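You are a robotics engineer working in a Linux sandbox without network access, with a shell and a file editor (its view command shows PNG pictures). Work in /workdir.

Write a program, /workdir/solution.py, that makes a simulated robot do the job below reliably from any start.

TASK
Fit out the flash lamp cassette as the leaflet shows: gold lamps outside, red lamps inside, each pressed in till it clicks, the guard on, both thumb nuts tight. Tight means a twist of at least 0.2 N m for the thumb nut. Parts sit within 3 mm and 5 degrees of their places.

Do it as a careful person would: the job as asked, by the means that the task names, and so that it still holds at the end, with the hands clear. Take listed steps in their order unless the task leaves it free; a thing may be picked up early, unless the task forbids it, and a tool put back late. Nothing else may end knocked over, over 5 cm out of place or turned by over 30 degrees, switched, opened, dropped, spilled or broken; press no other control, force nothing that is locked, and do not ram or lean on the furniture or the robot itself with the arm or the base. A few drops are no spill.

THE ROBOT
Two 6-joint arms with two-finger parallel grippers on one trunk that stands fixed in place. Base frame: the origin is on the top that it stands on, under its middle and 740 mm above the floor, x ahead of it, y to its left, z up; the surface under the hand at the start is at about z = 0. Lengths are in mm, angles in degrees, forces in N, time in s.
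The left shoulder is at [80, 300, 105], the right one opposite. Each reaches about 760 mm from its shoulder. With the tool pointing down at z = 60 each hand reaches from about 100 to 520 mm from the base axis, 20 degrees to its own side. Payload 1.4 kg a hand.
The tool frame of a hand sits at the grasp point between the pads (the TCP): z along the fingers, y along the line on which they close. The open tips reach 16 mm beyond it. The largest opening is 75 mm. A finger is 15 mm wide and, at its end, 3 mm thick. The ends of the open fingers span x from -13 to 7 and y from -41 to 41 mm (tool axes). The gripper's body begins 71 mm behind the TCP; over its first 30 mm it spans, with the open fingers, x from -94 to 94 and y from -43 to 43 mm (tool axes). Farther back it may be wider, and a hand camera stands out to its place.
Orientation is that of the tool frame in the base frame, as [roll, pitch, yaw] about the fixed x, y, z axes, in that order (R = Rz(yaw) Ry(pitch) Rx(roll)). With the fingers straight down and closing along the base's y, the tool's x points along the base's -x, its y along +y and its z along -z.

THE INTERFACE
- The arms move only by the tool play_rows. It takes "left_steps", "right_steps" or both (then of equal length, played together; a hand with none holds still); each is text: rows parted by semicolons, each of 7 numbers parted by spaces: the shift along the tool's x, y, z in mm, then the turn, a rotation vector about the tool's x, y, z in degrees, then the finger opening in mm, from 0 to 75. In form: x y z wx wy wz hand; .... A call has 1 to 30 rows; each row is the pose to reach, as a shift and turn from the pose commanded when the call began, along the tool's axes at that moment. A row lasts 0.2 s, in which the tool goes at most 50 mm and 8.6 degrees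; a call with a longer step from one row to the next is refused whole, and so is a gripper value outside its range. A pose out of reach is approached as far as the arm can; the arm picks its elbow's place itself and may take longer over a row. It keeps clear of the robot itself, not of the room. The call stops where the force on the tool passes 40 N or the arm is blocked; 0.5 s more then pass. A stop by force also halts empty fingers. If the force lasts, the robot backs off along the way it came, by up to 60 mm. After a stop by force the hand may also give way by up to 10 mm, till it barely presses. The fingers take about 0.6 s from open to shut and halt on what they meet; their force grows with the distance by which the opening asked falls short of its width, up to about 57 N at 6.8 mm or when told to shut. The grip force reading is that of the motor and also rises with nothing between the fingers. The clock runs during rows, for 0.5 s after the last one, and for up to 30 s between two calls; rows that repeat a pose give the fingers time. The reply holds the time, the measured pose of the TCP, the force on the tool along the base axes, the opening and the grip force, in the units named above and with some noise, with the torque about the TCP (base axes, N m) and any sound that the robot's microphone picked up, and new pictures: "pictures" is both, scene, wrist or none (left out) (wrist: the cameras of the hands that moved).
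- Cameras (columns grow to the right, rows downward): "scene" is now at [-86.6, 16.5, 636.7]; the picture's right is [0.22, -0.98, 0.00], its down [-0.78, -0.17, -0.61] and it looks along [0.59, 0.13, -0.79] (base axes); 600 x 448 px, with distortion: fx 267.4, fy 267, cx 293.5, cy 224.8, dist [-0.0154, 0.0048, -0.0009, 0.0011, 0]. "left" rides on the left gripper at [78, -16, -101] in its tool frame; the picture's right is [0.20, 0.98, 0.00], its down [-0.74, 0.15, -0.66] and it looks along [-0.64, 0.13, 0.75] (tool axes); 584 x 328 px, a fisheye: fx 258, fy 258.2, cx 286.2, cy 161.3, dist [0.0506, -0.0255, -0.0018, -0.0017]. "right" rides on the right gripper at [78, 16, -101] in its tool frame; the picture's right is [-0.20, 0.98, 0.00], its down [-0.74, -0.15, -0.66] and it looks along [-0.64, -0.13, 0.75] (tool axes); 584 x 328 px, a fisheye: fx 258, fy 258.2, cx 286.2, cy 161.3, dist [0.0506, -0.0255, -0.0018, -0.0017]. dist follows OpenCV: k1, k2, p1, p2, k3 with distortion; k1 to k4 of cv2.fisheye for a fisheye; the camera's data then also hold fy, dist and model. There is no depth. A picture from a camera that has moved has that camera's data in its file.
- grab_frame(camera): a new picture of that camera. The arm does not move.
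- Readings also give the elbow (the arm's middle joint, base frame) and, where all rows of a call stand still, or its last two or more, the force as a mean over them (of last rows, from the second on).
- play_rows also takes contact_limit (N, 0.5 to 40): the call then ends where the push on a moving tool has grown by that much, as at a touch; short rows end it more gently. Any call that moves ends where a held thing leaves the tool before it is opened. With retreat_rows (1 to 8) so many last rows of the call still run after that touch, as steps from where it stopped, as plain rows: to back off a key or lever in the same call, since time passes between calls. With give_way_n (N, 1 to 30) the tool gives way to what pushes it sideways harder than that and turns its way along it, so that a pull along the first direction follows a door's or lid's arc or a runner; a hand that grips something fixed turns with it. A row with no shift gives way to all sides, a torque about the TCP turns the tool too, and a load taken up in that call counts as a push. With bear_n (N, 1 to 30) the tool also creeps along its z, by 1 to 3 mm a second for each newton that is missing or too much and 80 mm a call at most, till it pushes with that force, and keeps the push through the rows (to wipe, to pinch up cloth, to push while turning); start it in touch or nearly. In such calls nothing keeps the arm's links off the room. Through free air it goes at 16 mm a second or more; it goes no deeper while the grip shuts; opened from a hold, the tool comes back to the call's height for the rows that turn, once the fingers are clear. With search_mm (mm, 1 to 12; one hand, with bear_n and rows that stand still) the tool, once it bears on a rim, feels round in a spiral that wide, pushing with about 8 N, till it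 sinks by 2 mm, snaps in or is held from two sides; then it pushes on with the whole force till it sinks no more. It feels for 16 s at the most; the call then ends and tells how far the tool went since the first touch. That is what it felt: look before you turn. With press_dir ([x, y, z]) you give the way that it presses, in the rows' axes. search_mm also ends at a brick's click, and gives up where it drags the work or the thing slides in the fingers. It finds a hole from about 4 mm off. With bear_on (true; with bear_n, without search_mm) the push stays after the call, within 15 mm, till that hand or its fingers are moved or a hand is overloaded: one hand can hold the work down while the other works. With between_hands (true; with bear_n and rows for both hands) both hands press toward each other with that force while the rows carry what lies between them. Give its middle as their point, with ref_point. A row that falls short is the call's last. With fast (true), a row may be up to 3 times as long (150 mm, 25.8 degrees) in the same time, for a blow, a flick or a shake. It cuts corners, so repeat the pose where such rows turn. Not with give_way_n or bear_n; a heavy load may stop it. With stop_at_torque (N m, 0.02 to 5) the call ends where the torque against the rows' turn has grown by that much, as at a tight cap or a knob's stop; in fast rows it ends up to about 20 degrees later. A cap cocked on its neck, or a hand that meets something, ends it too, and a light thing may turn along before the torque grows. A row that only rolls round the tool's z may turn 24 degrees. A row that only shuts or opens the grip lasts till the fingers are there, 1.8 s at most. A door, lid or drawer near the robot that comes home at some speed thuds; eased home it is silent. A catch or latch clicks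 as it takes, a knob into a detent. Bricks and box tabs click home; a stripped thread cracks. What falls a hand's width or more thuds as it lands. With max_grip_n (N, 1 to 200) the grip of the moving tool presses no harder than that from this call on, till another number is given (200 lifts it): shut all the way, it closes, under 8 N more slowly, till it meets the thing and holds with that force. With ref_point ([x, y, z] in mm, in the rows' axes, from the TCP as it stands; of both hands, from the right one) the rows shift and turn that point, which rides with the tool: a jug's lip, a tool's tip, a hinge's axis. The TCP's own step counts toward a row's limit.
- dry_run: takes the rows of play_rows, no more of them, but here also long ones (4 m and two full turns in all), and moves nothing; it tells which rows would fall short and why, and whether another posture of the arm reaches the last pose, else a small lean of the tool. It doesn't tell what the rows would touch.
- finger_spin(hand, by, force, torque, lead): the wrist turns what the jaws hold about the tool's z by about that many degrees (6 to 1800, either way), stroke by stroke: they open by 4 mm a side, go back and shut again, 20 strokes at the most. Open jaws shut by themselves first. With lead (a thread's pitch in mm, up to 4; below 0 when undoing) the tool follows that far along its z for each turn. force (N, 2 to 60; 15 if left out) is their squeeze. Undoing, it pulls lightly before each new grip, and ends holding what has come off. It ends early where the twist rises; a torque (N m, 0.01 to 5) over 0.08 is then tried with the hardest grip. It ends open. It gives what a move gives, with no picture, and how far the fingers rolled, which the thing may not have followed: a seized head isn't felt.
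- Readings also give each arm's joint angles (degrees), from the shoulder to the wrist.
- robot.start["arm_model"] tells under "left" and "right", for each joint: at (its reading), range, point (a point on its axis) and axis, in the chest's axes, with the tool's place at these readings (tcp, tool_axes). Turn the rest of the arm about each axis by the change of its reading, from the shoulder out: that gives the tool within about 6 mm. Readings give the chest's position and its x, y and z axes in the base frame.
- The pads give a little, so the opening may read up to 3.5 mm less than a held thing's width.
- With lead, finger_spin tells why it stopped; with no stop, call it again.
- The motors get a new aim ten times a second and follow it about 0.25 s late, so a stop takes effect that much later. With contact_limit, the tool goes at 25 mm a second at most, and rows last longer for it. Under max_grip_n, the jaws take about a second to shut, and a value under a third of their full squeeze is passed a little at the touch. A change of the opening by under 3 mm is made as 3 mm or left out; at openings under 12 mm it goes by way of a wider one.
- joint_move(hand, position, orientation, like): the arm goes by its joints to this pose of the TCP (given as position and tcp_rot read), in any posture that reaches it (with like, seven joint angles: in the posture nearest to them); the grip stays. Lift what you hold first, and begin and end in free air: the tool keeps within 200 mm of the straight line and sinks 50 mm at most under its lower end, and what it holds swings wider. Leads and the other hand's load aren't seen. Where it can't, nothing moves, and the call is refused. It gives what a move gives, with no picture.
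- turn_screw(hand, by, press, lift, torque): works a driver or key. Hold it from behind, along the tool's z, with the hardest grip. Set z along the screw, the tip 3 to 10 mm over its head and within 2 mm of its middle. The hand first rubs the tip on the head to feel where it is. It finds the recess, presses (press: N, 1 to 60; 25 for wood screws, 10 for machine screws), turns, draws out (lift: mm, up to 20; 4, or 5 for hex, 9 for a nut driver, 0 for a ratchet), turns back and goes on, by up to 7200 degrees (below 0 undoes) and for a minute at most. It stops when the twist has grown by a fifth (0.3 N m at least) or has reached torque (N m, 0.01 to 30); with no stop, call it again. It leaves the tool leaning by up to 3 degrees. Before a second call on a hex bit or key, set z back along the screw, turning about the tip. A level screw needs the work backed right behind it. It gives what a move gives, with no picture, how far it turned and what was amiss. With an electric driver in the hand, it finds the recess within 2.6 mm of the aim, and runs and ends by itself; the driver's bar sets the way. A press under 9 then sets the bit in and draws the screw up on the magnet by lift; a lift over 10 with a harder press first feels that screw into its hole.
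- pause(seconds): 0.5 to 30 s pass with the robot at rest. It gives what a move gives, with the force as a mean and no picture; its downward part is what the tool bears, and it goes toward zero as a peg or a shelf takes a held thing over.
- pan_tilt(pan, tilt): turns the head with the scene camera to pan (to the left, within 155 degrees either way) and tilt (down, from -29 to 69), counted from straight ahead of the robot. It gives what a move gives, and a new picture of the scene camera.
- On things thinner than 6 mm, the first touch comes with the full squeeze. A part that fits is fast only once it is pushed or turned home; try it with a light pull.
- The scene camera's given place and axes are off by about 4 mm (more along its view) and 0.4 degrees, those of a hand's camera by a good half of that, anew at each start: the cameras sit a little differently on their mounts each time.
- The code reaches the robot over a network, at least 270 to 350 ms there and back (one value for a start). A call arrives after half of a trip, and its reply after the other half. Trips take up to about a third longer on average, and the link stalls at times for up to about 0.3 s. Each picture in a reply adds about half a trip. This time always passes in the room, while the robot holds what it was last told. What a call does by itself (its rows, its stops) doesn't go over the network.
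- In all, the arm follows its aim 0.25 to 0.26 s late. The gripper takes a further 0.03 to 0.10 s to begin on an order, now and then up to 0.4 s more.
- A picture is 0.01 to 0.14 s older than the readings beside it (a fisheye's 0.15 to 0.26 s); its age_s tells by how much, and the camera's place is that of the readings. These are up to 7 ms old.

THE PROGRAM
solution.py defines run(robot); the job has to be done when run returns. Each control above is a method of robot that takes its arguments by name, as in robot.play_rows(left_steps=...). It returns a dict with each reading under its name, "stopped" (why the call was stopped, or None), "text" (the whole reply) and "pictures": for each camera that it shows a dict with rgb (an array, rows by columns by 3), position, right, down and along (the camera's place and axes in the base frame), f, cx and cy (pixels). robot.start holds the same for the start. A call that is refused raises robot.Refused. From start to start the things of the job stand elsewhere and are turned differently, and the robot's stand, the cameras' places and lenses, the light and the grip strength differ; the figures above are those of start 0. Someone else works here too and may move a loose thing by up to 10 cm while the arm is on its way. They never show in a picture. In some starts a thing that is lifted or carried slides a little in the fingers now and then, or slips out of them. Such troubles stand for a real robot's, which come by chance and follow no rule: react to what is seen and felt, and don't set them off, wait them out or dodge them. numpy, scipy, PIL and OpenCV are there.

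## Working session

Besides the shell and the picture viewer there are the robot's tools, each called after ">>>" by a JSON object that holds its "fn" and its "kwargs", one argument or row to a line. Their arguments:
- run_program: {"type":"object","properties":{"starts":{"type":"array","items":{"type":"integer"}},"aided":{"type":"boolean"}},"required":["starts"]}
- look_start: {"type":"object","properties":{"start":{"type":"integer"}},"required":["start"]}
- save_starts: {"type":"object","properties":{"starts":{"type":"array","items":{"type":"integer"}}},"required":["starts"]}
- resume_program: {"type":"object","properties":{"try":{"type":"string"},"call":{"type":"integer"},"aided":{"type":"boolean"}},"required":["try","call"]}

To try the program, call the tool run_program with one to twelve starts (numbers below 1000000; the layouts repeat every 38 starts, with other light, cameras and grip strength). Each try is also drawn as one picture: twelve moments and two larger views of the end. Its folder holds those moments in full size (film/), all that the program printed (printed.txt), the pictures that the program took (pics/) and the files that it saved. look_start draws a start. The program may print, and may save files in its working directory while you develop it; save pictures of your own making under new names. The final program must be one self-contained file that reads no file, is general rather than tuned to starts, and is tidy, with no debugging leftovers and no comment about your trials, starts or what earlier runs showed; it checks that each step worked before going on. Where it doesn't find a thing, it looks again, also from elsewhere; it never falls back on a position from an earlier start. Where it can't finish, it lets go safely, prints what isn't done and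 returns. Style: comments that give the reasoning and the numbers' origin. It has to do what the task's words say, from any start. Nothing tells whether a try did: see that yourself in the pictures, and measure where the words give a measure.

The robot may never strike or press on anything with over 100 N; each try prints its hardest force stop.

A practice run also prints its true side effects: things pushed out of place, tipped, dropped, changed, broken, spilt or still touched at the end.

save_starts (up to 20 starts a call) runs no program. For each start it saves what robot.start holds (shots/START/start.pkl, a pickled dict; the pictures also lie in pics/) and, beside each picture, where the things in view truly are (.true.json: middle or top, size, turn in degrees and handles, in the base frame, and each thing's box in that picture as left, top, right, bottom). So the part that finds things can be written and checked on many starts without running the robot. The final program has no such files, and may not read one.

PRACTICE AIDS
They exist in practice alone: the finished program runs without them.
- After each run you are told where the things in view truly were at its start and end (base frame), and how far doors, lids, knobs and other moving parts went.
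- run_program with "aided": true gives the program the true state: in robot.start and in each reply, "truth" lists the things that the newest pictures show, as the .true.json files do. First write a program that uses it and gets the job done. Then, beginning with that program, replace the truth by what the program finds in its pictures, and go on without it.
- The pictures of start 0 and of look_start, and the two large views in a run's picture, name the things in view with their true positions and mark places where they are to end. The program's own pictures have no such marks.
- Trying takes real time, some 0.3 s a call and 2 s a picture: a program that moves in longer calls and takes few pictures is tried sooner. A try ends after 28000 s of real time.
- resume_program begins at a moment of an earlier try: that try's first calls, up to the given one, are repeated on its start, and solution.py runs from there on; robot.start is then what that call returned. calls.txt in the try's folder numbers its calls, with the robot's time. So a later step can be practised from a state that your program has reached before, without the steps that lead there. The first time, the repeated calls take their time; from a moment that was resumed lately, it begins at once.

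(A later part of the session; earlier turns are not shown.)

```bash
cd /workdir && cat runs/018_start40/log.txt
```

```text
  [   2.1] r  7 [ 301.6 -398.2   70.8] F [ 3.2 -0.8  0.9] w 11.0 g 0 tw -0.04   
  [   3.8] r  4 [ 301.  -400.    52.9] F [0.2 0.8 1.2] w 11.0 g 0 tw 0.02   
  [   5.5] r  4 [ 301.4 -399.5   47.5] F [-0.3  0.1  1.2] w 11.0 g 0 tw 0.03   
  [   7.1] r  4 [ 302.  -398.8   41.4] F [ 0.9 -0.8  1.5] w 11.0 g 0 tw -0.00   
  [   8.8] r  4 [ 300.1 -398.4   36.9] F [ 0.5 -0.5  0.7] w 11.0 g 0 tw -0.02   
  [  10.5] r  4 [ 300.5 -398.5   32.3] F [-0.3 -0.1  1.6] w 11.0 g 0 tw 0.00   
  [  12.2] r  4 [ 300.4 -398.6   26.9] F [1.1 0.  0.8] w 11.0 g 0 tw 0.00   
  [  13.8] r  4 [ 301.  -398.8   22.4] F [0.  0.1 1.2] w 11.0 g 0 tw -0.04   
  [  15.5] r  4 [ 301.4 -399.    17.5] F [0.  0.  1.1] w 11.0 g 0 tw 0.01   
  [  17.2] r  4 [ 301.1 -398.7   14.1] F [ 0.2 -0.4  4.6] w 11.0 g 0 tw -0.02   
  [  18.8] r  4 [ 301.1 -398.6   13.9] F [ 1.3 -1.6  8.7] w 11.0 g 0 tw 0.00   
lever [ 0.  24.2 20.9 -1.9 -0.1  0. ]
  [  20.7] r  5 [ 300.7 -399.3   13.6] F [ 0.1 -0.2 13. ] w 11.0 g 0 tw -0.01   
5 dq [ 0.1  2.1  1.5 -2.1 -0.2  0.2] M [0.7 0.1 0. ]
  [  22.6] r  5 [ 300.8 -398.3   13.3] F [-1.1 -0.9 16.5] w 11.0 g 0 tw 0.02   
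10 dq [ 0.   3.1  2.1 -2.5 -0.2  0.2] M [ 1.3 -0.6  0.4]
  [  24.4] r  5 [ 300.5 -399.    13. ] F [-0.9  0.2 21.9] w 11.0 g 0 tw -0.04   
15 dq [ 0.2  3.8  2.9 -3.1 -0.1  0.3] M [ 0.5 -0.5 -0.3]
  [  26.3] r  5 [ 300.5 -398.4   12.3] F [-1.5 -0.4 25.7] w 11.0 g 0 tw -0.04   
20 dq [ 0.   4.2  4.  -4.1 -0.3  0.3] M [ 1.4 -0.7 -0.3]
  [  28.2] r  5 [ 297.8 -397.8    9.4] F [-1.1 -0.1 28.1] w 11.0 g 0 tw 0.01   
25 dq [ 0.1  4.7  4.3 -4.6 -0.3  0.2] M [ 0.8 -1.   0.2]
  [  30.1] r  5 [ 297.7 -397.2    9.1] F [-1.6 -1.2 32.8] w 11.0 g 0 tw 0.01   
30 dq [ 0.   5.8  4.7 -4.8 -0.3  0.2] M [ 1.4 -1.   0.2]
  [  31.9] r  5 [ 297.7 -397.1    8.9] F [-0.9 -1.6 37.2] w 11.0 g 0 tw -0.04   
34 dq [ 0.   6.5  5.3 -5.2 -0.3  0.2] M [ 1.7 -1.4 -0.2]
  [  34.0] r  6 [ 300.3 -398.6   12.3] F [-1.9 -0.5 24.9] w 11.0 g 0 tw -0.01   
20 dq [ 0.1  4.4  3.7 -3.8 -0.3  0.3] M [ 1.1 -1.4  0.1]
  [  36.3] r  7 [ 301.2 -398.4   13.9] F [-2.7  0.4  6.8] w 11.0 g 0 tw 0.01   
0 dq [-0.   1.1  1.1 -1.8 -0.3  0.2] M [ 0.4 -0.8  0.2]
  [  38.3] r  6 [ 300.8 -398.5   68.9] F [-0.9  1.1 -1.9] w 11.0 g 0 tw 0.02   
  [  41.4] r 11 [ 448.8 -457.9   70.9] F [-4.7  1.6 -1.2] w 11.0 g 0 tw -0.02   
  [  43.1] r  4 [ 450.  -458.6   52.5] F [-0.1  0.3  1.4] w 11.0 g 0 tw -0.02   
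  [  44.7] r  4 [ 448.9 -457.9   47.1] F [ 2.4 -1.   0.8] w 11.0 g 0 tw 0.01   
  [  46.4] r  4 [ 449.9 -458.2   43. ] F [-0.3  0.5  1.1] w 11.0 g 0 tw -0.06   
  [  48.1] r  4 [ 450.  -458.4   38.7] F [ 0.7 -0.1  1.5] w 11.0 g 0 tw -0.02   
  [  49.7] r  4 [ 448.9 -458.1   32. ] F [-0.4  0.4  0.2] w 11.0 g 0 tw 0.00   
  [  51.4] r  4 [ 448.8 -458.2   27.5] F [-0.8  0.6  0.3] w 11.0 g 0 tw 0.00   
  [  53.1] r  4 [ 449.  -457.7   21.5] F [ 0.6 -0.4  0.8] w 11.0 g 0 tw 0.01   
  [  54.7] r  4 [ 449.7 -458.    16.9] F [-2.2  1.   0.4] w 11.0 g 0 tw 0.00   
  [  56.4] r  4 [ 449.3 -456.9   11.9] F [ 0.1 -1.   2. ] w 11.0 g 0 tw 0.03   
  [  58.1] r  4 [ 449.1 -457.7   11.7] F [-0.   0.2  3.8] w 11.0 g 0 tw -0.02   
lever [ 0.  40.2 25.3  0.8 -0.8  0.1]
  [  60.1] r  6 [ 448.7 -457.8   11.1] F [-2.6  0.9  7.2] w 11.0 g 0 tw 0.07   
5 dq [ 0.   2.   1.4 -0.7 -0.5 -0.2] M [0.1 0.2 0.8]
  [  62.2] r  6 [ 448.2 -456.9   10.5] F [-1.3 -0.1 11.7] w 11.0 g 0 tw -0.00   
10 dq [-0.   3.7  1.7  0.  -0.7 -0.2] M [0.6 0.2 0.1]
  [  64.3] r  6 [ 447.7 -457.1   10. ] F [-1.   0.1 16.5] w 11.0 g 0 tw 0.06   
15 dq [-0.   5.1  2.6  0.2 -0.9 -0.2] M [ 0.5 -0.1  0.7]
  [  66.4] r  6 [ 447.6 -457.6    9.2] F [-1.3  0.4 21.7] w 11.0 g 0 tw 0.00   
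20 dq [ 0.   6.2  3.9  0.1 -1.2 -0.1] M [0.5 0.6 0.2]
  [  68.5] r  6 [ 445.7 -456.6    7.3] F [-1.1 -0.  25.4] w 11.0 g 0 tw 0.01   
25 dq [ 0.   7.5  4.5  0.2 -1.4 -0.1] M [0.2 0.5 0.2]
  [  70.5] r  6 [ 444.4 -455.9    3.1] F [ 0.4 -0.4 29.9] w 11.0 g 0 tw 0.05   
30 dq [-0.   8.7  4.9  0.9 -1.6 -0.1] M [0.5 0.  0.6]
  [  72.4] r  5 [ 444.  -456.3    2.6] F [ 1.4 -0.7 33.7] w 11.0 g 0 tw 0.06   
34 dq [ 0.   9.5  5.9  0.7 -1.7 -0.1] M [0.  0.3 0.7]
  [  74.9] r  8 [ 447.2 -458.1    9.2] F [-1.   0.4 21.8] w 11.0 g 0 tw 0.01   
20 dq [ 0.1  6.3  3.6  0.3 -1.  -0.1] M [0.9 0.7 0.3]
  [  77.6] r  9 [ 448.7 -458.2   11.6] F [ 2.5 -0.9  3.5] w 11.0 g 0 tw -0.04   
0 dq [ 0.   0.9  0.1 -0.6 -0.3 -0.1] M [ 0.2  1.  -0.3]
  [  79.6] r  6 [ 447.6 -457.2   65.7] F [-0.9  0.2 -1.3] w 11.0 g 0 tw -0.01   
  [  82.7] r 11 [ 568.5 -504.7   72. ] F [-5.3  1.9 -1.1] w 11.0 g 0 tw 0.00   
  [  84.4] r  4 [ 569.1 -505.3   50.6] F [-1.4  0.9  0.1] w 11.0 g 0 tw 0.02   
  [  86.1] r  4 [ 570.1 -505.8   47.9] F [ 0.5 -0.5  1.1] w 11.0 g 0 tw 0.01   
  [  87.8] r  4 [ 569.  -505.2   40.1] F [ 1.  -0.9  0.7] w 11.0 g 0 tw -0.01   
  [  89.4] r  4 [ 569.7 -505.5   37.3] F [ 1.3 -1.   1.4] w 11.0 g 0 tw 0.03   
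  [  91.1] r  4 [ 569.2 -504.1   31.4] F [ 2.4 -1.   0.8] w 11.0 g 0 tw 0.03   
  [  92.7] r  4 [ 569.1 -504.9   26.6] F [0.6 0.2 0. ] w 11.0 g 0 tw 0.05   
  [  94.4] r  4 [ 569.8 -505.5   22.1] F [-2.6  1.   0.1] w 11.0 g 0 tw 0.01   
  [  96.1] r  4 [ 570.1 -505.7   18.5] F [-0.2  0.   0.8] w 11.0 g 0 tw 0.02   
  [  97.7] r  4 [ 569.2 -506.4   14.6] F [0.4 0.  1.1] w 11.0 g 0 tw 0.01   
  [  99.4] r  4 [ 570.2 -506.3    8.2] F [ 0.8 -0.3  1.6] w 11.0 g 0 tw 0.02   
  [ 101.1] r  4 [ 570.1 -506.3    7.2] F [ 2.5 -0.9  4.1] w 11.0 g 0 tw 0.01   
lever [ 0.  53.4 33.2  8.1 -0.   0. ]
  [ 103.3] r  7 [ 569.2 -506.4    6.2] F [-1.2  0.5  7. ] w 11.0 g 0 tw 0.03   
5 dq [0.  2.8 0.9 2.2 0.1 0.1] M [-0.7 -0.4  0.1]
  [ 105.6] r  7 [ 568.4 -506.5    5.1] F [-0.1  0.1 11.8] w 11.0 g 0 tw -0.00   
10 dq [ 0.   4.7  1.8  4.7 -0.1  0. ] M [-0.4 -0.6 -0.1]
  [ 107.9] r  7 [ 567.3 -505.5    3.6] F [-2.3  1.  16.1] w 11.0 g 0 tw 0.05   
15 dq [-0.   6.3  3.4  6.4 -0.2  0.1] M [-1.  -0.6  0.2]
  [ 110.1] r  7 [ 565.3 -504.9    1.5] F [-1.6  0.7 20.9] w 11.0 g 0 tw 0.04   
20 dq [ 0.   8.2  4.3  8.6 -0.2  0.1] M [-1.7 -1.  -0.2]
  [ 112.9] r  7 [ 572.2 -506.8    7.1] F [-0.5  0.7 25. ] w 11.0 g 0 tw 0.00  stopped in row 7 (right hand): the arm was blocked (hand on something outside); the commanded pose is now the measured one 
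the right arm was stopped in row 7 (right hand): the arm was blocked (hand on something outside); the commanded pose is now the measured one
  [ 115.0] r  6 [ 562.2 -503.6   56.1] F [-3.9  1.7 -1.6] w 11.0 g 0 tw -0.00   
```

```bash
cd /workdir && cat src/a_geometry.py src/d_linkage.py src/f_arm.py src/g_motion.py
```

```text
"""Fit out the flash lamp cassette: red lamps, gold lamps, guard, thumb nuts.

The arms' readings are some degrees off, while the parts have about a millimetre
of play. So every picture is matched, edge by edge, with 3-D models of the parts,
and one Kalman filter learns from these matches both where the parts are and how
each arm errs. A part is steered home with it and its seat in the same picture.

Units: mm, degrees, N. A pose is a 4 x 4 matrix. A "read" pose is one as the
motors tell it; all others are true poses in the base frame.
"""
import itertools
from collections import namedtuple

import cv2
import numpy as np
from scipy.ndimage import map_coordinates
from scipy.spatial import ConvexHull
from scipy.spatial.transform import Rotation


class Trouble(Exception):
    """A step did not work; the text says what was seen or felt."""


# ---------------------------------------------------------------- geometry
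# These helpers take single values as well as stacks of them.

X, Y, Z = np.eye(3)


def turn(vector):
    """Rotation matrix of a rotation vector in degrees."""
    vector = np.asarray(vector, float)
    flat = Rotation.from_rotvec(vector.reshape(-1, 3), degrees=True).as_matrix()
    return flat.reshape(vector.shape + (3,))


def pose(place=(0, 0, 0), rotation=np.eye(3)):
    place, rotation = np.asarray(place, float), np.asarray(rotation, float)
    out = np.zeros(np.broadcast_shapes(place.shape[:-1], rotation.shape[:-2]) + (4, 4))
    out[..., :3, :3], out[..., :3, 3], out[..., 3, 3] = rotation, place, 1
    return out


def flat_pose(x, y, z, yaw):
    return pose([x, y, z], turn(Z * yaw))


def inverse(frame):
    return np.linalg.inv(frame)


def carry(frame, points):
    """Points (n x 3) given in a frame, seen from outside that frame."""
    return points @ np.swapaxes(frame[..., :3, :3], -1, -2) + frame[..., None, :3, 3]


def nudge(six):
    """Pose from a shift and a rotation vector."""
    six = np.asarray(six, float)
    return pose(six[..., :3], turn(six[..., 3:]))


def gap(start, end):
    """Shift and rotation vector that lead from one pose to another, in the first one's axes."""
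    step = inverse(start) @ end
    vector = Rotation.from_matrix(step[..., :3, :3].reshape(-1, 3, 3)).as_rotvec(degrees=True)
    return np.concatenate([step[..., :3, 3], vector.reshape(step.shape[:-2] + (3,))], -1)


def apart(one, other):
    """The level distance between two poses."""
    return length((one - other)[..., :2, 3])


def about(point, vector):
    """The motion that turns the world by a rotation vector about a point."""
    return pose(point, turn(vector)) @ pose(-np.asarray(point, float))


def raised(frame, height):
    return pose(np.multiply.outer(height, Z)) @ frame


def hand_pose(place, yaw, pitch=0.0, roll=0.0):
    """Fingers down and the camera looking toward `yaw`; then the tips swung that way by
    `pitch` and to the left by `roll`."""
    swing = turn(np.multiply.outer(yaw, Z)) @ turn(np.multiply.outer(roll, X)) @ turn(np.multiply.outer(pitch, -Y))
    return pose(place, swing @ np.diag([-1.0, 1, -1]))


def heading(vector):
    return np.degrees(np.arctan2(vector[..., 1], vector[..., 0]))


def length(vector):
    return np.linalg.norm(vector, axis=-1)


def unit(vector):
    return vector / (length(vector)[..., None] + 1e-9)


def ramp(value, zero, one):
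    return np.clip((value - zero) / (one - zero), 0, 1)


def grid(*axes):
    return np.array(list(itertools.product(*axes)), float)


# ---------------------------------------------------------------- an arm's geometry

class Linkage:
    """One arm as robot.start["arm_model"] gives it: base turn, three parallel pitch joints,
    wrist yaw and roll. (The model's third joint is locked.)"""

    JOINTS = [0, 1, 3, 4, 5, 6]
    SQUARE = np.array([0.0, 0, 90, 0, 90, 0])    # upper arm upright, all beyond it level

    def __init__(self, start, side):
        model, chest = start["arm_model"][side], np.array(start["chest position"], float)
        self.limits, self.at, self.points, axes = (
            np.array(model[key], float)[self.JOINTS] for key in ("range", "at", "point", "axis"))
        self.limits[2, 0] = 28      # the elbow is straight at 14 degrees and hard to steer near that
        self.points, self.axes = self.points + chest, unit(axes)
        self.tool = pose(model["tcp"] + chest, Rotation.from_matrix(np.array(model["tool_axes"]).T).as_matrix())
        # Restate the model in the square posture, where all axes lie along the base frame's.
        points, axes = self.joint_lines(self.SQUARE)
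        tool = self.forward(self.SQUARE)
        self.at, self.points, self.axes = self.SQUARE, points, axes.round()
        self.tool = pose(tool[:3, 3], tool[:3, :3].round())
        self.foot = points[0] * (1, 1, 0)
        self.points[:5, 1], self.points[4:, 2] = self.foot[1], points[3, 2]
        self.points[5], self.points[2, 0] = self.points[4], points[1, 0]
        self.shoulder, self.upper, self.fore, self.link = np.diff(
            [self.foot, *self.points[1:5]], axis=0)[:, ::2]
        self.hand = (self.tool[:3, 3] - self.points[4]) @ self.tool[:3, :3]

    def _motions(self, angles):
        motions = [np.eye(4)]
        for point, axis, angle in zip(self.points, self.axes, np.moveaxis(angles - self.at, -1, 0)):
            motions.append(motions[-1] @ about(point, np.multiply.outer(angle, axis)))
        return motions

    def forward(self, angles):
        return self._motions(angles)[-1] @ self.tool

    def joint_lines(self, angles):
        motions = np.array(self._motions(angles)[:6])
        return (carry(motions, self.points[:, None])[:, 0],
                (motions[:, :3, :3] @ self.axes[..., None])[..., 0])

    def solve(self, tool):
        """Joint angles for tool poses, elbow up; not numbers where out of reach."""
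        axes = tool[..., :3, :3]
        wrist = tool[..., :3, 3] - axes @ self.hand - self.foot
        out = unit(wrist * (1, 1, 0))
        fingers = axes[..., 2]
        swing = np.arcsin(np.clip((fingers * np.cross(Z, out)).sum(-1), -1, 1))
        dip = np.arctan2(-fingers[..., 2], (fingers * out).sum(-1))
        ahead = length(wrist[..., :2]) - self.link[0] * np.cos(dip) - self.shoulder[0]
        above = wrist[..., 2] + self.link[0] * np.sin(dip) - self.shoulder[1]
        span, upper, fore = np.hypot(ahead, above), length(self.upper), length(self.fore)
        with np.errstate(invalid="ignore"):
            shoulder = np.arctan2(ahead, above) - np.arccos((upper ** 2 + span ** 2 - fore ** 2) / (2 * upper * span))
            elbow = np.arccos((span ** 2 - upper ** 2 - fore ** 2) / (2 * upper * fore))
        elbow = elbow + np.arctan2(self.fore[1], self.fore[0]) - np.pi / 2
        back = out * np.sin(dip)[..., None] + np.multiply.outer(np.cos(dip), Z)
        roll = np.arctan2((axes[..., 1] * back).sum(-1), -(axes[..., 0] * back).sum(-1))
        angles = np.stack([np.radians(heading(out)), shoulder, elbow, dip - shoulder - elbow, swing, roll], -1)
        return self.SQUARE + np.degrees(angles) * self.axes.sum(1)

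    def room(self, angles):
        """Degrees left to the nearest joint limit."""
        return np.nan_to_num(np.minimum(angles - self.limits[:, 0], self.limits[:, 1] - angles).min(-1), nan=-99)

    def weight_torques(self, angles):
        """Rough torque of the links' weight about each joint in N m, to which the sag is proportional."""
        points, axes = self.joint_lines(angles)
        hand = carry(self.forward(angles), np.array([[-25, 0, -80]]))[0]
        masses = [(1, 1.4, points[1:3].mean(0)), (2, 1.0, points[2:4].mean(0)),
                  (3, 0.45, points[3:5].mean(0)), (4, 0.4, points[5]), (5, 0.75, hand)]
        return sum(np.where(np.arange(6) <= joint, (np.cross(at - points, -Z) * axes).sum(1), 0) * kg * 0.0098
                   for joint, kg, at in masses)


# ---------------------------------------------------------------- an arm

# The hand cameras' usual places in the tool's axes: shift and rotation vector.
MOUNTS = {"left": (78.27, -16.11, -100.57, -34.34, -27.97, 74.70),
          "right": (78.04, 16.29, -100.92, -29.51, -36.26, 96.82)}
SLACK = np.array([0.6, 0.6, 0.6, 0.15, 0.15, 0.15])     # what the error model leaves unexplained
BENDING = np.array([1.2, 1.2, 1.2, 0.5, 0.5, 0.5])      # and how far the arm bends in touch


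class ArmErrors:
    """Where an arm's tool and camera truly are, given its readings."""

    def __init__(self, start, side, estimate):
        self.side, self.estimate, self.linkage = side, estimate, Linkage(start, side)
        self.offsets = estimate.add([3, 3, 3, 4, 3, 3])
        self.sag = estimate.add([0, 0.04, 0.05, 0.3, 0.3, 0], [0, 0.05, 0.05, 0.45, 0.45, 0])   # degrees per N m
        self.lash = estimate.add([0.06], -0.1)      # the base joint's link trails its motor
        self.stand = estimate.add([8, 4, 3, 0.6, 0.8, 0])
        self.mount = estimate.add([2, 2, 2, 0.25, 0.25, 0.25])
        self.slack = estimate.add(SLACK)
        self.fingers = [Thing(estimate, "finger", FINGERS[end]) for end in ENDS]
        self.angles, self.table = None, TABLE_RGB

    def note(self, reply, command=None):
        """Take a reply's readings. The command tells which way the base joint is being drawn."""
        self.read = pose(reply[self.side + "_position"],
                         Rotation.from_euler("xyz", reply[self.side + "_tcp_rot"], degrees=True).as_matrix())
        self.width = reply[self.side + "_gripper_width"]
        angles = self.linkage.solve(self.read)
        lag = 0 if command is None else self.linkage.solve(command)[0] - angles[0]
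        self.pull = np.clip(np.nan_to_num(lag) / 0.15, -1, 1)
        if self.angles is not None:
            keep = np.exp(-length(angles - self.angles) / 60)
            self.estimate.loosen(self.slack, SLACK * np.sqrt(1 - keep ** 2), keep)
        self.angles, self.torques = angles, self.linkage.weight_torques(angles)
        for end, finger in zip(ENDS, self.fingers):
            finger.put(pose(Y * end * self.width / 2), np.zeros(6), self)

    def _stand(self, x):
        return pose(self.linkage.foot) @ nudge(x[..., self.stand]) @ pose(-self.linkage.foot)

    def _joint_errors(self, x, torques):
        return x[..., self.offsets] + x[..., self.sag] * torques + x[..., self.lash] * self.pull * np.eye(6)[0]

    def at(self, x=None, angles=None):
        """The tool's true pose now, or roughly what it would be at other joint readings."""
        x = self.estimate.x if x is None else x
        angles = self.angles if angles is None else angles
        tool = self.linkage.forward(angles + self._joint_errors(x, self.torques))
        return self._stand(x) @ tool @ nudge(x[..., self.slack])

    def camera(self, x):
        return self.at(x) @ nudge(MOUNTS[self.side]) @ nudge(x[..., self.mount])

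    def view(self, picture):
        x = self.estimate.x
        into_camera = inverse(self.camera(x))
        view = View(picture, self.camera, x, [(f.shape, into_camera @ f.at()) for f in self.fingers], self.table)
        self.table = view.table
        self.estimate.loosen(self.slack, SLACK / 4)
        return view


class Arm(ArmErrors):
    """Moves one arm to true poses."""

    ROW_MM, ROW_DEGREES, MOST_ROWS = 45.0, 8.0, 30      # a little inside play_rows' limits

    def __init__(self, robot, side, estimate):
        super().__init__(robot.start, side, estimate)
        self.robot, self.opening = robot, 75.0
        self.note(robot.start)
        self.command, self.reply = self.read, robot.start
        self.load = None
        # The hand's corners in the tool's axes: those of the gripper's body and of the camera's case.
        self.body = np.concatenate([grid((-94, -45, 5), (-43, 43), [-71]),
                                    carry(nudge(MOUNTS[side]), grid((-21, 21), (-21, 21), (-23, 0)))])
        # Joint angles from which the base can turn freely, high over all that lies on the table.
        self.cruise = self.linkage.solve(hand_pose(self.linkage.foot + (300, 0, 135), 0, 10))

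    def angles_for(self, tool):
        """The joint readings at which the tool truly is at this pose."""
        x = self.estimate.x
        angles = self.linkage.solve(inverse(self._stand(x)) @ tool)
        if np.isnan(angles).any():
            raise Trouble(f"a pose is out of the {self.side} arm's reach")
        angles -= x[self.offsets] + x[self.sag] * self.linkage.weight_torques(angles)
        keep = np.exp(-length(angles - self.angles) / 60)
        finer = self.linkage.solve(self.linkage.forward(angles) @ inverse(nudge(keep * x[self.slack])))
        return np.where(np.isnan(finer).any(), angles, finer)

    def aim(self, tool):
        """The read pose to command for a true pose."""
        return self.linkage.forward(self.angles_for(tool))

    def room(self, tools):
        """Degrees left to the nearest limit at these poses. Both count: the controller's,
        which go by the readings, and the joints' hard stops, which do not."""
        x = self.estimate.x
        angles = self.linkage.solve(inverse(self._stand(x)) @ tools)
        return np.minimum(self.linkage.room(angles), self.linkage.room(angles - x[self.offsets]))

    def _rows(self, poses):
        return {self.side + "_steps": "; ".join(
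            " ".join(f"{value:.2f}" for value in (*row, self.opening)) for row in gap(self.command, np.array(poses)))}

    def allows(self, tool):
        """Whether the controller, which keeps the hand off the arm's own base, would go there."""
        return "every row is in reach" in self.robot.dry_run(**self._rows([self.aim(tool)]))["text"]

    def play(self, poses, opening=None, look=False, free=True, **options):
        """Play read poses as rows, and give the last reply.

        Rows count from the commanded pose, which is not reported. While the tool is `free`,
        we take that pose to lie most of the way to the reading: then the next move also undoes
        most of this one's lag. In touch, that would only make it push harder each time."""
        self.opening = self.opening if opening is None else opening
        for first in range(0, len(poses), self.MOST_ROWS):
            part = poses[first:first + self.MOST_ROWS]
            last = first + self.MOST_ROWS >= len(poses)
            self.reply = self.robot.play_rows(
                pictures="wrist" if look and last else "none", **self._rows(part), **options)
            self.note(self.reply, part[-1])
            diverted = self.reply["stopped"] or "bear_n" in options
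            trust = 0.0 if diverted else 0.3 if last and free else 1.0
            self.command = self.read @ nudge(trust * gap(self.read, part[-1]))
            trace(self, len(part), options)  # DEV
            if self.reply["stopped"]:
                break
        if not free:
            self.estimate.loosen(self.slack, BENDING)
        if self.load and (self.width < self.load.width - 4 or "left the tool" in (self.reply["stopped"] or "")):
            kind, self.load = self.load.name, None
            raise Trouble(f"the {kind} has slipped out of the fingers")
        if self.reply["stopped"] and "stop_at_torque" not in options:
            raise Trouble(f"the {self.side} arm was {self.reply['stopped']}")
        return self.reply

    def rows_along(self, poses, speed):
        """Rows that follow a finely given path, as fast as allowed, easing in and out."""
        steps = gap(poses[:-1], poses[1:])
        cost = np.cumsum(np.maximum(length(steps[:, :3]) / self.ROW_MM, length(steps[:, 3:]) / self.ROW_DEGREES))
        pace = np.r_[0.5, np.ones(int(cost[-1] / speed)), 0.5]
        marks = np.cumsum(pace) / pace.sum() * cost[-1]
        places = np.interp(marks, np.r_[0, cost], np.arange(len(poses)))
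        before = np.minimum(places.astype(int), len(steps) - 1)
        return list(poses[before] @ nudge(steps[before] * (places - before)[:, None]))

    def arrive(self, rows, settle=False, **options):
        """Play rows and come to rest. Friction holds the joints up to half a degree short.
        To `settle`, a fading shake lets them creep to the command, to about 0.5 mm at the tool."""
        shake = 0.6 * np.linspace(1, 0.15, 8) * np.resize([1, -1], 8)
        shaken = self.linkage.forward(self.linkage.solve(rows[-1]) + np.outer(shake, [1, 1, -1, 1, 1, 1]))
        return self.play(rows + list(shaken) * settle + [rows[-1]] * 2, **options)

    def slide(self, tool, speed=0.5, **options):
        """Go in a straight line."""
        steps = np.linspace(0, 1, 12)[:, None] * gap(self.command, self.aim(tool))
        return self.arrive(self.rows_along(self.command @ nudge(steps), speed), **options)

    def joint_path(self, postures):
        postures = [self.angles, *postures]
        return np.concatenate([np.linspace(a, b, 25) for a, b in zip(postures, postures[1:])])

    def swing(self, postures, **options):
        """Go by the joints through the postures."""
        poses = self.linkage.forward(self.joint_path(postures))
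        poses[0] = self.command
        return self.arrive(self.rows_along(poses, 1.0), **options)

    def stay(self, rows=3, **options):
        return self.play([self.command] * rows, free=False, **options)

    def press(self, force, rows, **options):
        """Creep straight down, or up, until the tool pushes with this force."""
        down = [round(float(value), 3) for value in -self.at()[2, :3]]
        return self.stay(rows, bear_n=force, press_dir=down, **options)

    def twist(self):
        """The torque in N m against a clockwise turn. It is taken about the tool's z, where the
        roll joint alone bears it: the other joints' friction would swamp it."""
        return -float(np.array(self.reply[self.side + "_torque"]) @ self.read[:3, 2])

    def picture(self):
        """The hand camera's view, from the last reply if that has one."""
        pictures = self.reply.get("pictures") or {}
        if self.side not in pictures:
            pictures = self.robot.grab_frame(camera=self.side)["pictures"]
        return self.view(pictures[self.side])
```

```bash
cd /workdir && cat src/k_job.py
```

```text
# ---------------------------------------------------------------- the job

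SEEN_FROM_AFAR = np.array([8, 8, 0.3, 0.1, 0.1, 3])     # the scene camera's errors; the table fixes the rest
MOVED = np.array([60, 60, 0, 0, 0, 25])                 # someone may move a thing by up to 10 cm


class Job:
    CARRY = 85      # height of a carried part: just over the cassette, so that it cannot fall far
    SINK = 4        # a command this far beyond a touch pushes with 1 to 2 N (the arm gives 2.5 mm per N)

    def __init__(self, robot):
        self.robot, self.estimate = robot, Filter()
        self.arms = [Arm(robot, side, self.estimate) for side in ("left", "right")]
        self.bench = Bench(self.estimate, [arm.linkage.foot for arm in self.arms])
        self.planner, self.cassette = Planner(self.bench, self.arms), self.bench.cassette
        self.parts = [SORTS[kind](self.estimate, kind, self.cassette, place) for kind, place in STEPS]

    # ---- moving

    def travel(self, arm, tool, **options):
        arm.swing(self.planner.route(arm, arm.angles_for(tool)), **options)

    def cruise(self, arm, outward=55, roll=0, **options):
        """Draw an arm in and turn it outward: out of the other's way and the scene camera's view."""
        goal = arm.cruise + np.array([-outward * np.sign(arm.linkage.foot[1]), 0, 0, 0, 0, roll])
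        if options or np.abs(goal - arm.angles).max() > 5:
            arm.swing(self.planner.route(arm, goal), **options)

    def make_way(self, worker=None):
        for arm in self.arms:
            if arm is not worker:
                self.cruise(arm)

    def rise(self, arm, **options):
        """Go straight up out of touch, then on to where the arm can travel."""
        arm.slide(raised(arm.at(), Planner.HOVER))
        lowest = carry(arm.at(), self.planner.carried(arm))[:, 2].min()
        arm.slide(self.planner.near(arm, raised(arm.at(), max(self.CARRY - 10 - lowest, 0))), 1.0, **options)

    # ---- looking

    def scenery(self):
        return [self.cassette] + [part for part in self.parts if part.holder]

    def see(self, arm, things):
        """Fit things near their estimated poses in the hand's picture, and give those that fitted."""
        view = arm.picture()
        good = match(self.estimate, view, things, self.scenery())
        keep(self, arm, view, things, 'see')  # DEV
        return good

    def find(self, arm, piece, guesses=0):
        """Search the hand's picture for a piece within 12 cm of its last place, and fit it.
        While the arm's errors are unknown, search under several guesses of them."""
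        view, last, hints = arm.picture(), piece.at(), []
        for x in self.estimate.guesses(guesses):
            camera = view.camera(x)
            for score, frame in search(view, camera, piece.kind, piece.level, last[:2, 3] - 120, last[:2, 3] + 120, 2):
                if score > piece.least_score and (piece is self.cassette or not self.bench.on_cassette(frame)):
                    hints.append((apart(frame, last) / 2000 - score, inverse(camera) @ piece.alike(frame)))
        hints.sort(key=lambda hint: hint[0])
        log('find', piece.kind, [round(-hint[0], 2) for hint in hints[:4]])  # DEV
        good = any(match(self.estimate, view, [piece], self.scenery(), [(piece, seen)]) for _, seen in hints[:3])
        keep(self, arm, view, [piece], 'find')  # DEV
        return good

    def take_stock(self, picture):
        """Note from a picture of the scene camera what is where."""
        axes = np.array([picture["right"], picture["down"], picture["along"]]).T
        camera = pose(picture["position"], Rotation.from_matrix(axes).as_matrix())
        view = View(picture, lambda state: camera, None)
        self.bench.chart(view, camera)
        score, frame = search(view, camera, "cassette", 0, (120, -400), (600, 450))[0]
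        log('stock: cassette %.2f' % score, frame[:2, 3], 'leaflet %.2f' % self.bench.leaflet_score, self.bench.leaflet[:2, 3])  # DEV
        if self.cassette.frame is None:
            self.cassette.put(frame, SEEN_FROM_AFAR)
        elif score > 0.7 and length(gap(self.cassette.at(), self.cassette.alike(frame)) / SEEN_FROM_AFAR.clip(3)) > 3:
            self.cassette.put(self.cassette.alike(frame), SEEN_FROM_AFAR)
        kinds = [part.kind for part in self.parts if not part.done]
        self.bench.loose = [sighting for kind in set(kinds)
                            for sighting in self.bench.sight(view, camera, kind, kinds.count(kind) + 1)]
        log('  ', ' '.join('%s %.2f %d,%d' % (kind, score, *frame[:2, 3]) for kind, score, frame in sorted(self.bench.loose, key=lambda s: s.kind)))  # DEV

    def looks(self, kind):
        """Sightings of a kind of part, from one look after another, ever more thorough."""
        pan, tilt = self.robot.start["head pan, tilt"]
        for aside, outward in ((0, 55), (35, 105), (-35, 105)):
            for arm in self.arms:
                self.cruise(arm, outward if aside * arm.linkage.foot[1] > 0 else 55)
            self.take_stock(self.robot.pan_tilt(pan=pan + aside, tilt=tilt)["pictures"]["scene"])
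            yield [sighting for sighting in self.bench.loose if sighting.kind == kind]
        # Only a hand's camera can see behind the arms' columns.
        for arm, outward, roll in itertools.product(self.arms, (60, -20), (-100, 100, 0)):
            self.make_way(arm)
            self.cruise(arm, outward, roll, opening=75, look=True)
            view = arm.picture()
            camera = view.camera(self.estimate.x)
            keep(self, arm, view, [], 'sweep')  # DEV
            yield self.bench.sight(view, camera, kind, 2, camera[:2, 3] - 330, camera[:2, 3] + 330)

    def calibrate(self, arm):
        """Learn an arm's errors from three unlike views of the cassette."""
        self.make_way(arm)
        fitted = 0
        for aside, pitch, height, back in ((0, 15, 200, 90), (-50, 10, 150, 60), (50, 10, 130, 60),
                                           (20, 20, 230, 130), (-20, 10, 170, 80)):
            middle = self.cassette.at()[:3, 3]
            bearing = heading(middle - arm.linkage.foot)
            tool = hand_pose(middle + turn(Z * bearing) @ (-back, 0, height), bearing + aside, pitch)
            self.travel(arm, self.planner.near(arm, tool), settle=True, look=True)
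            fitted += bool(fitted and self.see(arm, [self.cassette])) or self.find(arm, self.cassette, guesses=10)
            if fitted == 3:
                return
        raise Trouble(f"the {arm.side} hand's camera does not make out the cassette")

    def prepare(self):
        self.take_stock(self.robot.start["pictures"]["scene"])
        for arm in self.arms:
            self.see(arm, arm.fingers)      # tells how the camera sits on its mount
        for arm in self.arms:
            self.calibrate(arm)
            log('offsets', self.estimate.x[arm.offsets], 'stand', self.estimate.x[arm.stand], 'mount', self.estimate.x[arm.mount])  # DEV

    # ---- picking up and laying down

    def fetch(self, part):
        """Find a part of this one's kind and pick it up. Gives the plan for it."""
        def effort(sighting):
            part.put(sighting.frame, SEEN_FROM_AFAR)
            return min(self.planner.plan(part, relay=False).cost, 4) - 4 * sighting.score

        tried = []
        for sightings in self.looks(part.kind):
            for sighting in sorted(sightings, key=effort):
                if all(apart(sighting.frame, frame) > 20 for frame in tried):
                    tried.append(sighting.frame)
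                    part.put(sighting.frame, SEEN_FROM_AFAR)
                    if plan := self.pick(part):
                        return plan
        raise Trouble(f"no {part.name} was found within reach")

    def pick(self, part):
        """Look at a sighted part from close by and grip it. Gives None if it is not to be had."""
        plan = self.planner.plan(part)
        for _ in range(5):
            if np.isinf(plan.cost):
                break
            arm = plan.arm
            self.make_way(arm)
            lookout = raised(plan.source @ plan.grip, 90) @ pose(40 * X)
            self.travel(arm, self.planner.near(arm, lookout), opening=75, look=True)
            part.doubt(MOVED)
            if not self.find(arm, part):
                break
            plan = self.planner.allowed_plan(part, arm)
            logplan(part, plan)  # DEV
            if plan.arm is arm and np.isfinite(plan.cost):
                if self.grip(part, plan):
                    return plan
                self.rise(arm)
        return None

    def grip(self, part, plan):
        """Close in on a part that has just been found, and tell whether it is in the jaws."""
        arm = plan.arm
        part.put(plan.source, SEEN_FROM_AFAR.clip(0, 3))
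        if plan.home:
            part.place = inverse(self.cassette.at()) @ plan.target
        self.travel(arm, raised(plan.source @ plan.grip, Planner.HOVER), opening=part.opening, settle=True, look=True)
        if not self.see(arm, [part]):
            return False
        arm.slide(raised(part.at() @ plan.grip, -self.SINK), settle=True, free=False)
        arm.stay(opening=0, look=True)
        if abs(arm.width - part.width) > 2.5:
            arm.stay(opening=part.opening)
            return False
        part.put(inverse(plan.grip), part.play, arm)
        arm.load = part
        self.see(arm, [part])
        return True

    def let_go(self, arm, part):
        arm.load = None
        arm.stay(opening=part.opening)
        self.rise(arm)

    def lay_down(self, part, arm, tool):
        """Lay a held part on the table, with the tool at this pose."""
        self.travel(arm, self.planner.near(arm, raised(tool, self.CARRY - part.level)))
        self.travel(arm, raised(tool, Planner.HOVER))
        arm.slide(raised(tool, -self.SINK), free=False)
        part.put(tool @ part.local(), SEEN_FROM_AFAR)
        self.let_go(arm, part)

    # ---- fitting

    def watch(self, arm, part):
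        """Measure a held part against the cassette. Either may have shifted since the last look."""
        marks = [self.cassette] + [other for other in self.parts if other.done and other.kind == "guard"]
        part.doubt(part.play / 3)
        self.cassette.doubt([0.2, 0.2, 0, 0, 0, 0.05])
        good = self.see(arm, marks + [part])
        if part not in good:
            part.doubt(part.play * 5)
            if not self.see(arm, [part]):
                raise Trouble(f"the {part.name} is not where it should be in the jaws")
        if not set(marks) & set(good):
            self.cassette.doubt(MOVED)
            if not self.find(arm, self.cassette):
                raise Trouble("the cassette is not where it was")

    def hold_over(self, part, arm, height, **options):
        """Move a held part to this height over its seat, and give how far its pins then are from the seat."""
        arm.slide(raised(part.seat(), height) @ inverse(part.local()), settle=True, look=True, **options)
        self.watch(arm, part)
        log('over', height, part.off_seat().ravel(), 'in hand', gap(inverse(self.dev_grip), part.local()))  # DEV
        return part.off_seat()

    def lead_in(self, part, arm):
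        """Steer a held part over its seat and let it down into the clips or onto the studs."""
        over = raised(part.seat(), self.CARRY - part.place[2, 3]) @ inverse(part.local())
        self.travel(arm, self.planner.near(arm, over), look=True)
        self.watch(arm, part)
        for attempt in range(4):
            self.hold_over(part, arm, part.rim + 12)
            for _ in range(4):
                if length(self.hold_over(part, arm, part.rim + 4)[:, :2]).max() < 0.8:
                    break
            heights = self.hold_over(part, arm, -self.SINK / 2, speed=0.25, free=False)[:, 2]
            if heights.max() > part.rim / 2 and attempt:
                arm.press(4, 5, search_mm=4, look=True)
                self.watch(arm, part)
                heights = part.off_seat()[:, 2]
                arm.press(1, 15)
            if heights.max() < part.rim / 2:
                return
        raise Trouble(f"the {part.name} stays up on the rim of its place")

    def click_in(self, lamp, arm):
        """Press harder and harder until the clips are heard to take the lamp."""
        clicked = any(arm.press(force, 10).get("heard") for force in (10, 15, 20, 25, 30, 30))
        arm.press(1, 20, look=True)     # unwind the arm, or it would dive as the fingers open
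        self.watch(arm, lamp)
        log('clicked', clicked, lamp.off_seat().ravel())  # DEV
        if not clicked or length(lamp.off_seat()).max() > 3:
            raise Trouble(f"the {lamp.name} has not clicked in")

    def screw_down(self, nut, arm, plan):
        """Turn a nut clockwise, stroke by stroke, until it is tight."""
        def tool(angle):
            return about(nut.seat()[:3, 3], -Z * angle) @ nut.seat() @ grip

        def arc(start, end):
            return [arm.aim(tool(angle)) for angle in np.linspace(start, end, int(abs(end - start) / 20) + 2)[1:]]

        grip = raised(inverse(nut.local()), -self.SINK)     # a light push starts the thread
        frictions, probes = [], 0
        for _ in range(int(3600 / plan.sweep)):     # the thread has a little over six turns
            angle = 0
            while angle < plan.sweep - 5:
                if probes:
                    angle += 5
                    arm.play([arm.command] + [arm.aim(tool(angle))] * 3, opening=0, free=False)
                    twist = arm.twist() - np.median(frictions or 0.1)
                    log('probe', angle, 'twist %.2f' % twist)  # DEV
                    if twist > 0.3:
                        return
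                    probes = 5 if twist > 0.1 else probes - 1
                elif arm.arrive([arm.command] + arc(angle, plan.sweep), opening=0, free=False,
                                fast=True, stop_at_torque=0.15)["stopped"]:
                    angle, probes = (heading(tool(0)[:3, 1]) - heading(arm.at()[:3, 1]) + 20) % 360 - 20, 5
                else:
                    angle = plan.sweep
                    frictions.append(arm.twist())
                    log('friction %.2f' % frictions[-1])  # DEV
                if abs(arm.width - nut.width) > 2.5:
                    raise Trouble("the thumb nut is not between the fingers")
            arm.load = None
            nut.put(nut.place, [0.3, 0.3, 2, 0, 0, 0], self.cassette)
            grip = raised(plan.grip, -1.5)      # the tips stay 4.5 mm over the guard
            arm.arrive([arm.command] + arc(angle, 0), opening=nut.opening, fast=True, settle=True, look=True)
            self.see(arm, [thing for thing in self.scenery() if thing.kind in ("cassette", "guard")] + [nut])
        raise Trouble("the thumb nut turns without getting tight")

    def seat(self, part, plan):
        arm = plan.arm
        self.dev_grip = plan.grip  # DEV
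        self.lead_in(part, arm)
        if part.kind == "nut":
            self.screw_down(part, arm, plan)
            part.place = raised(part.place, BAR_TOP + STRIP_TOP - part.place[2, 3])
        elif part.kind == "guard":
            self.cassette.extent = (*self.cassette.extent[:2], BAR_TOP + STRIP_TOP + NUT_TOP)
        else:
            self.click_in(part, arm)
        part.put(part.place, [0.7, 0.7, 0.2, 0.1, 0.1, 0.3], self.cassette)
        part.done = True
        self.let_go(arm, part)

    def fit(self, part):
        """Fit one part, by way of the table if no single grip will do. After a mishap, begin anew."""
        for _ in range(6):
            plan = self.fetch(part)
            try:
                self.rise(plan.arm)
                if plan.home:
                    return self.seat(part, plan)
                self.lay_down(part, plan.arm, plan.target @ plan.grip)
            except Trouble as trouble:
                print(f"Trying again: {trouble}.")
                log('TROUBLE', trouble)  # DEV
                self.back_out(part, plan)
        raise Trouble(f"the {part.name} could not be fitted")

    def back_out(self, part, plan):
        """Get the hand clear, and lay a part that it still holds back where it lay."""
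        arm = plan.arm
        if arm.load:
            self.rise(arm)
            self.lay_down(part, arm, plan.source @ plan.grip)
        else:
            part.put(plan.source, SEEN_FROM_AFAR)
            self.let_go(arm, part)


def run(robot):
    robot = Rec(robot)  # DEV
    job = Job(robot)
    try:
        job.prepare()
        for part in job.parts:
            job.fit(part)
            log('DONE', part.name)  # DEV
        print("The cassette is fitted out.")
    except (Trouble, robot.Refused) as trouble:
        print(f"Stopped: {trouble}. Not fitted: {', '.join(part.name for part in job.parts if not part.done)}.")
        log('STOPPED', trouble)  # DEV
    job.make_way()
```

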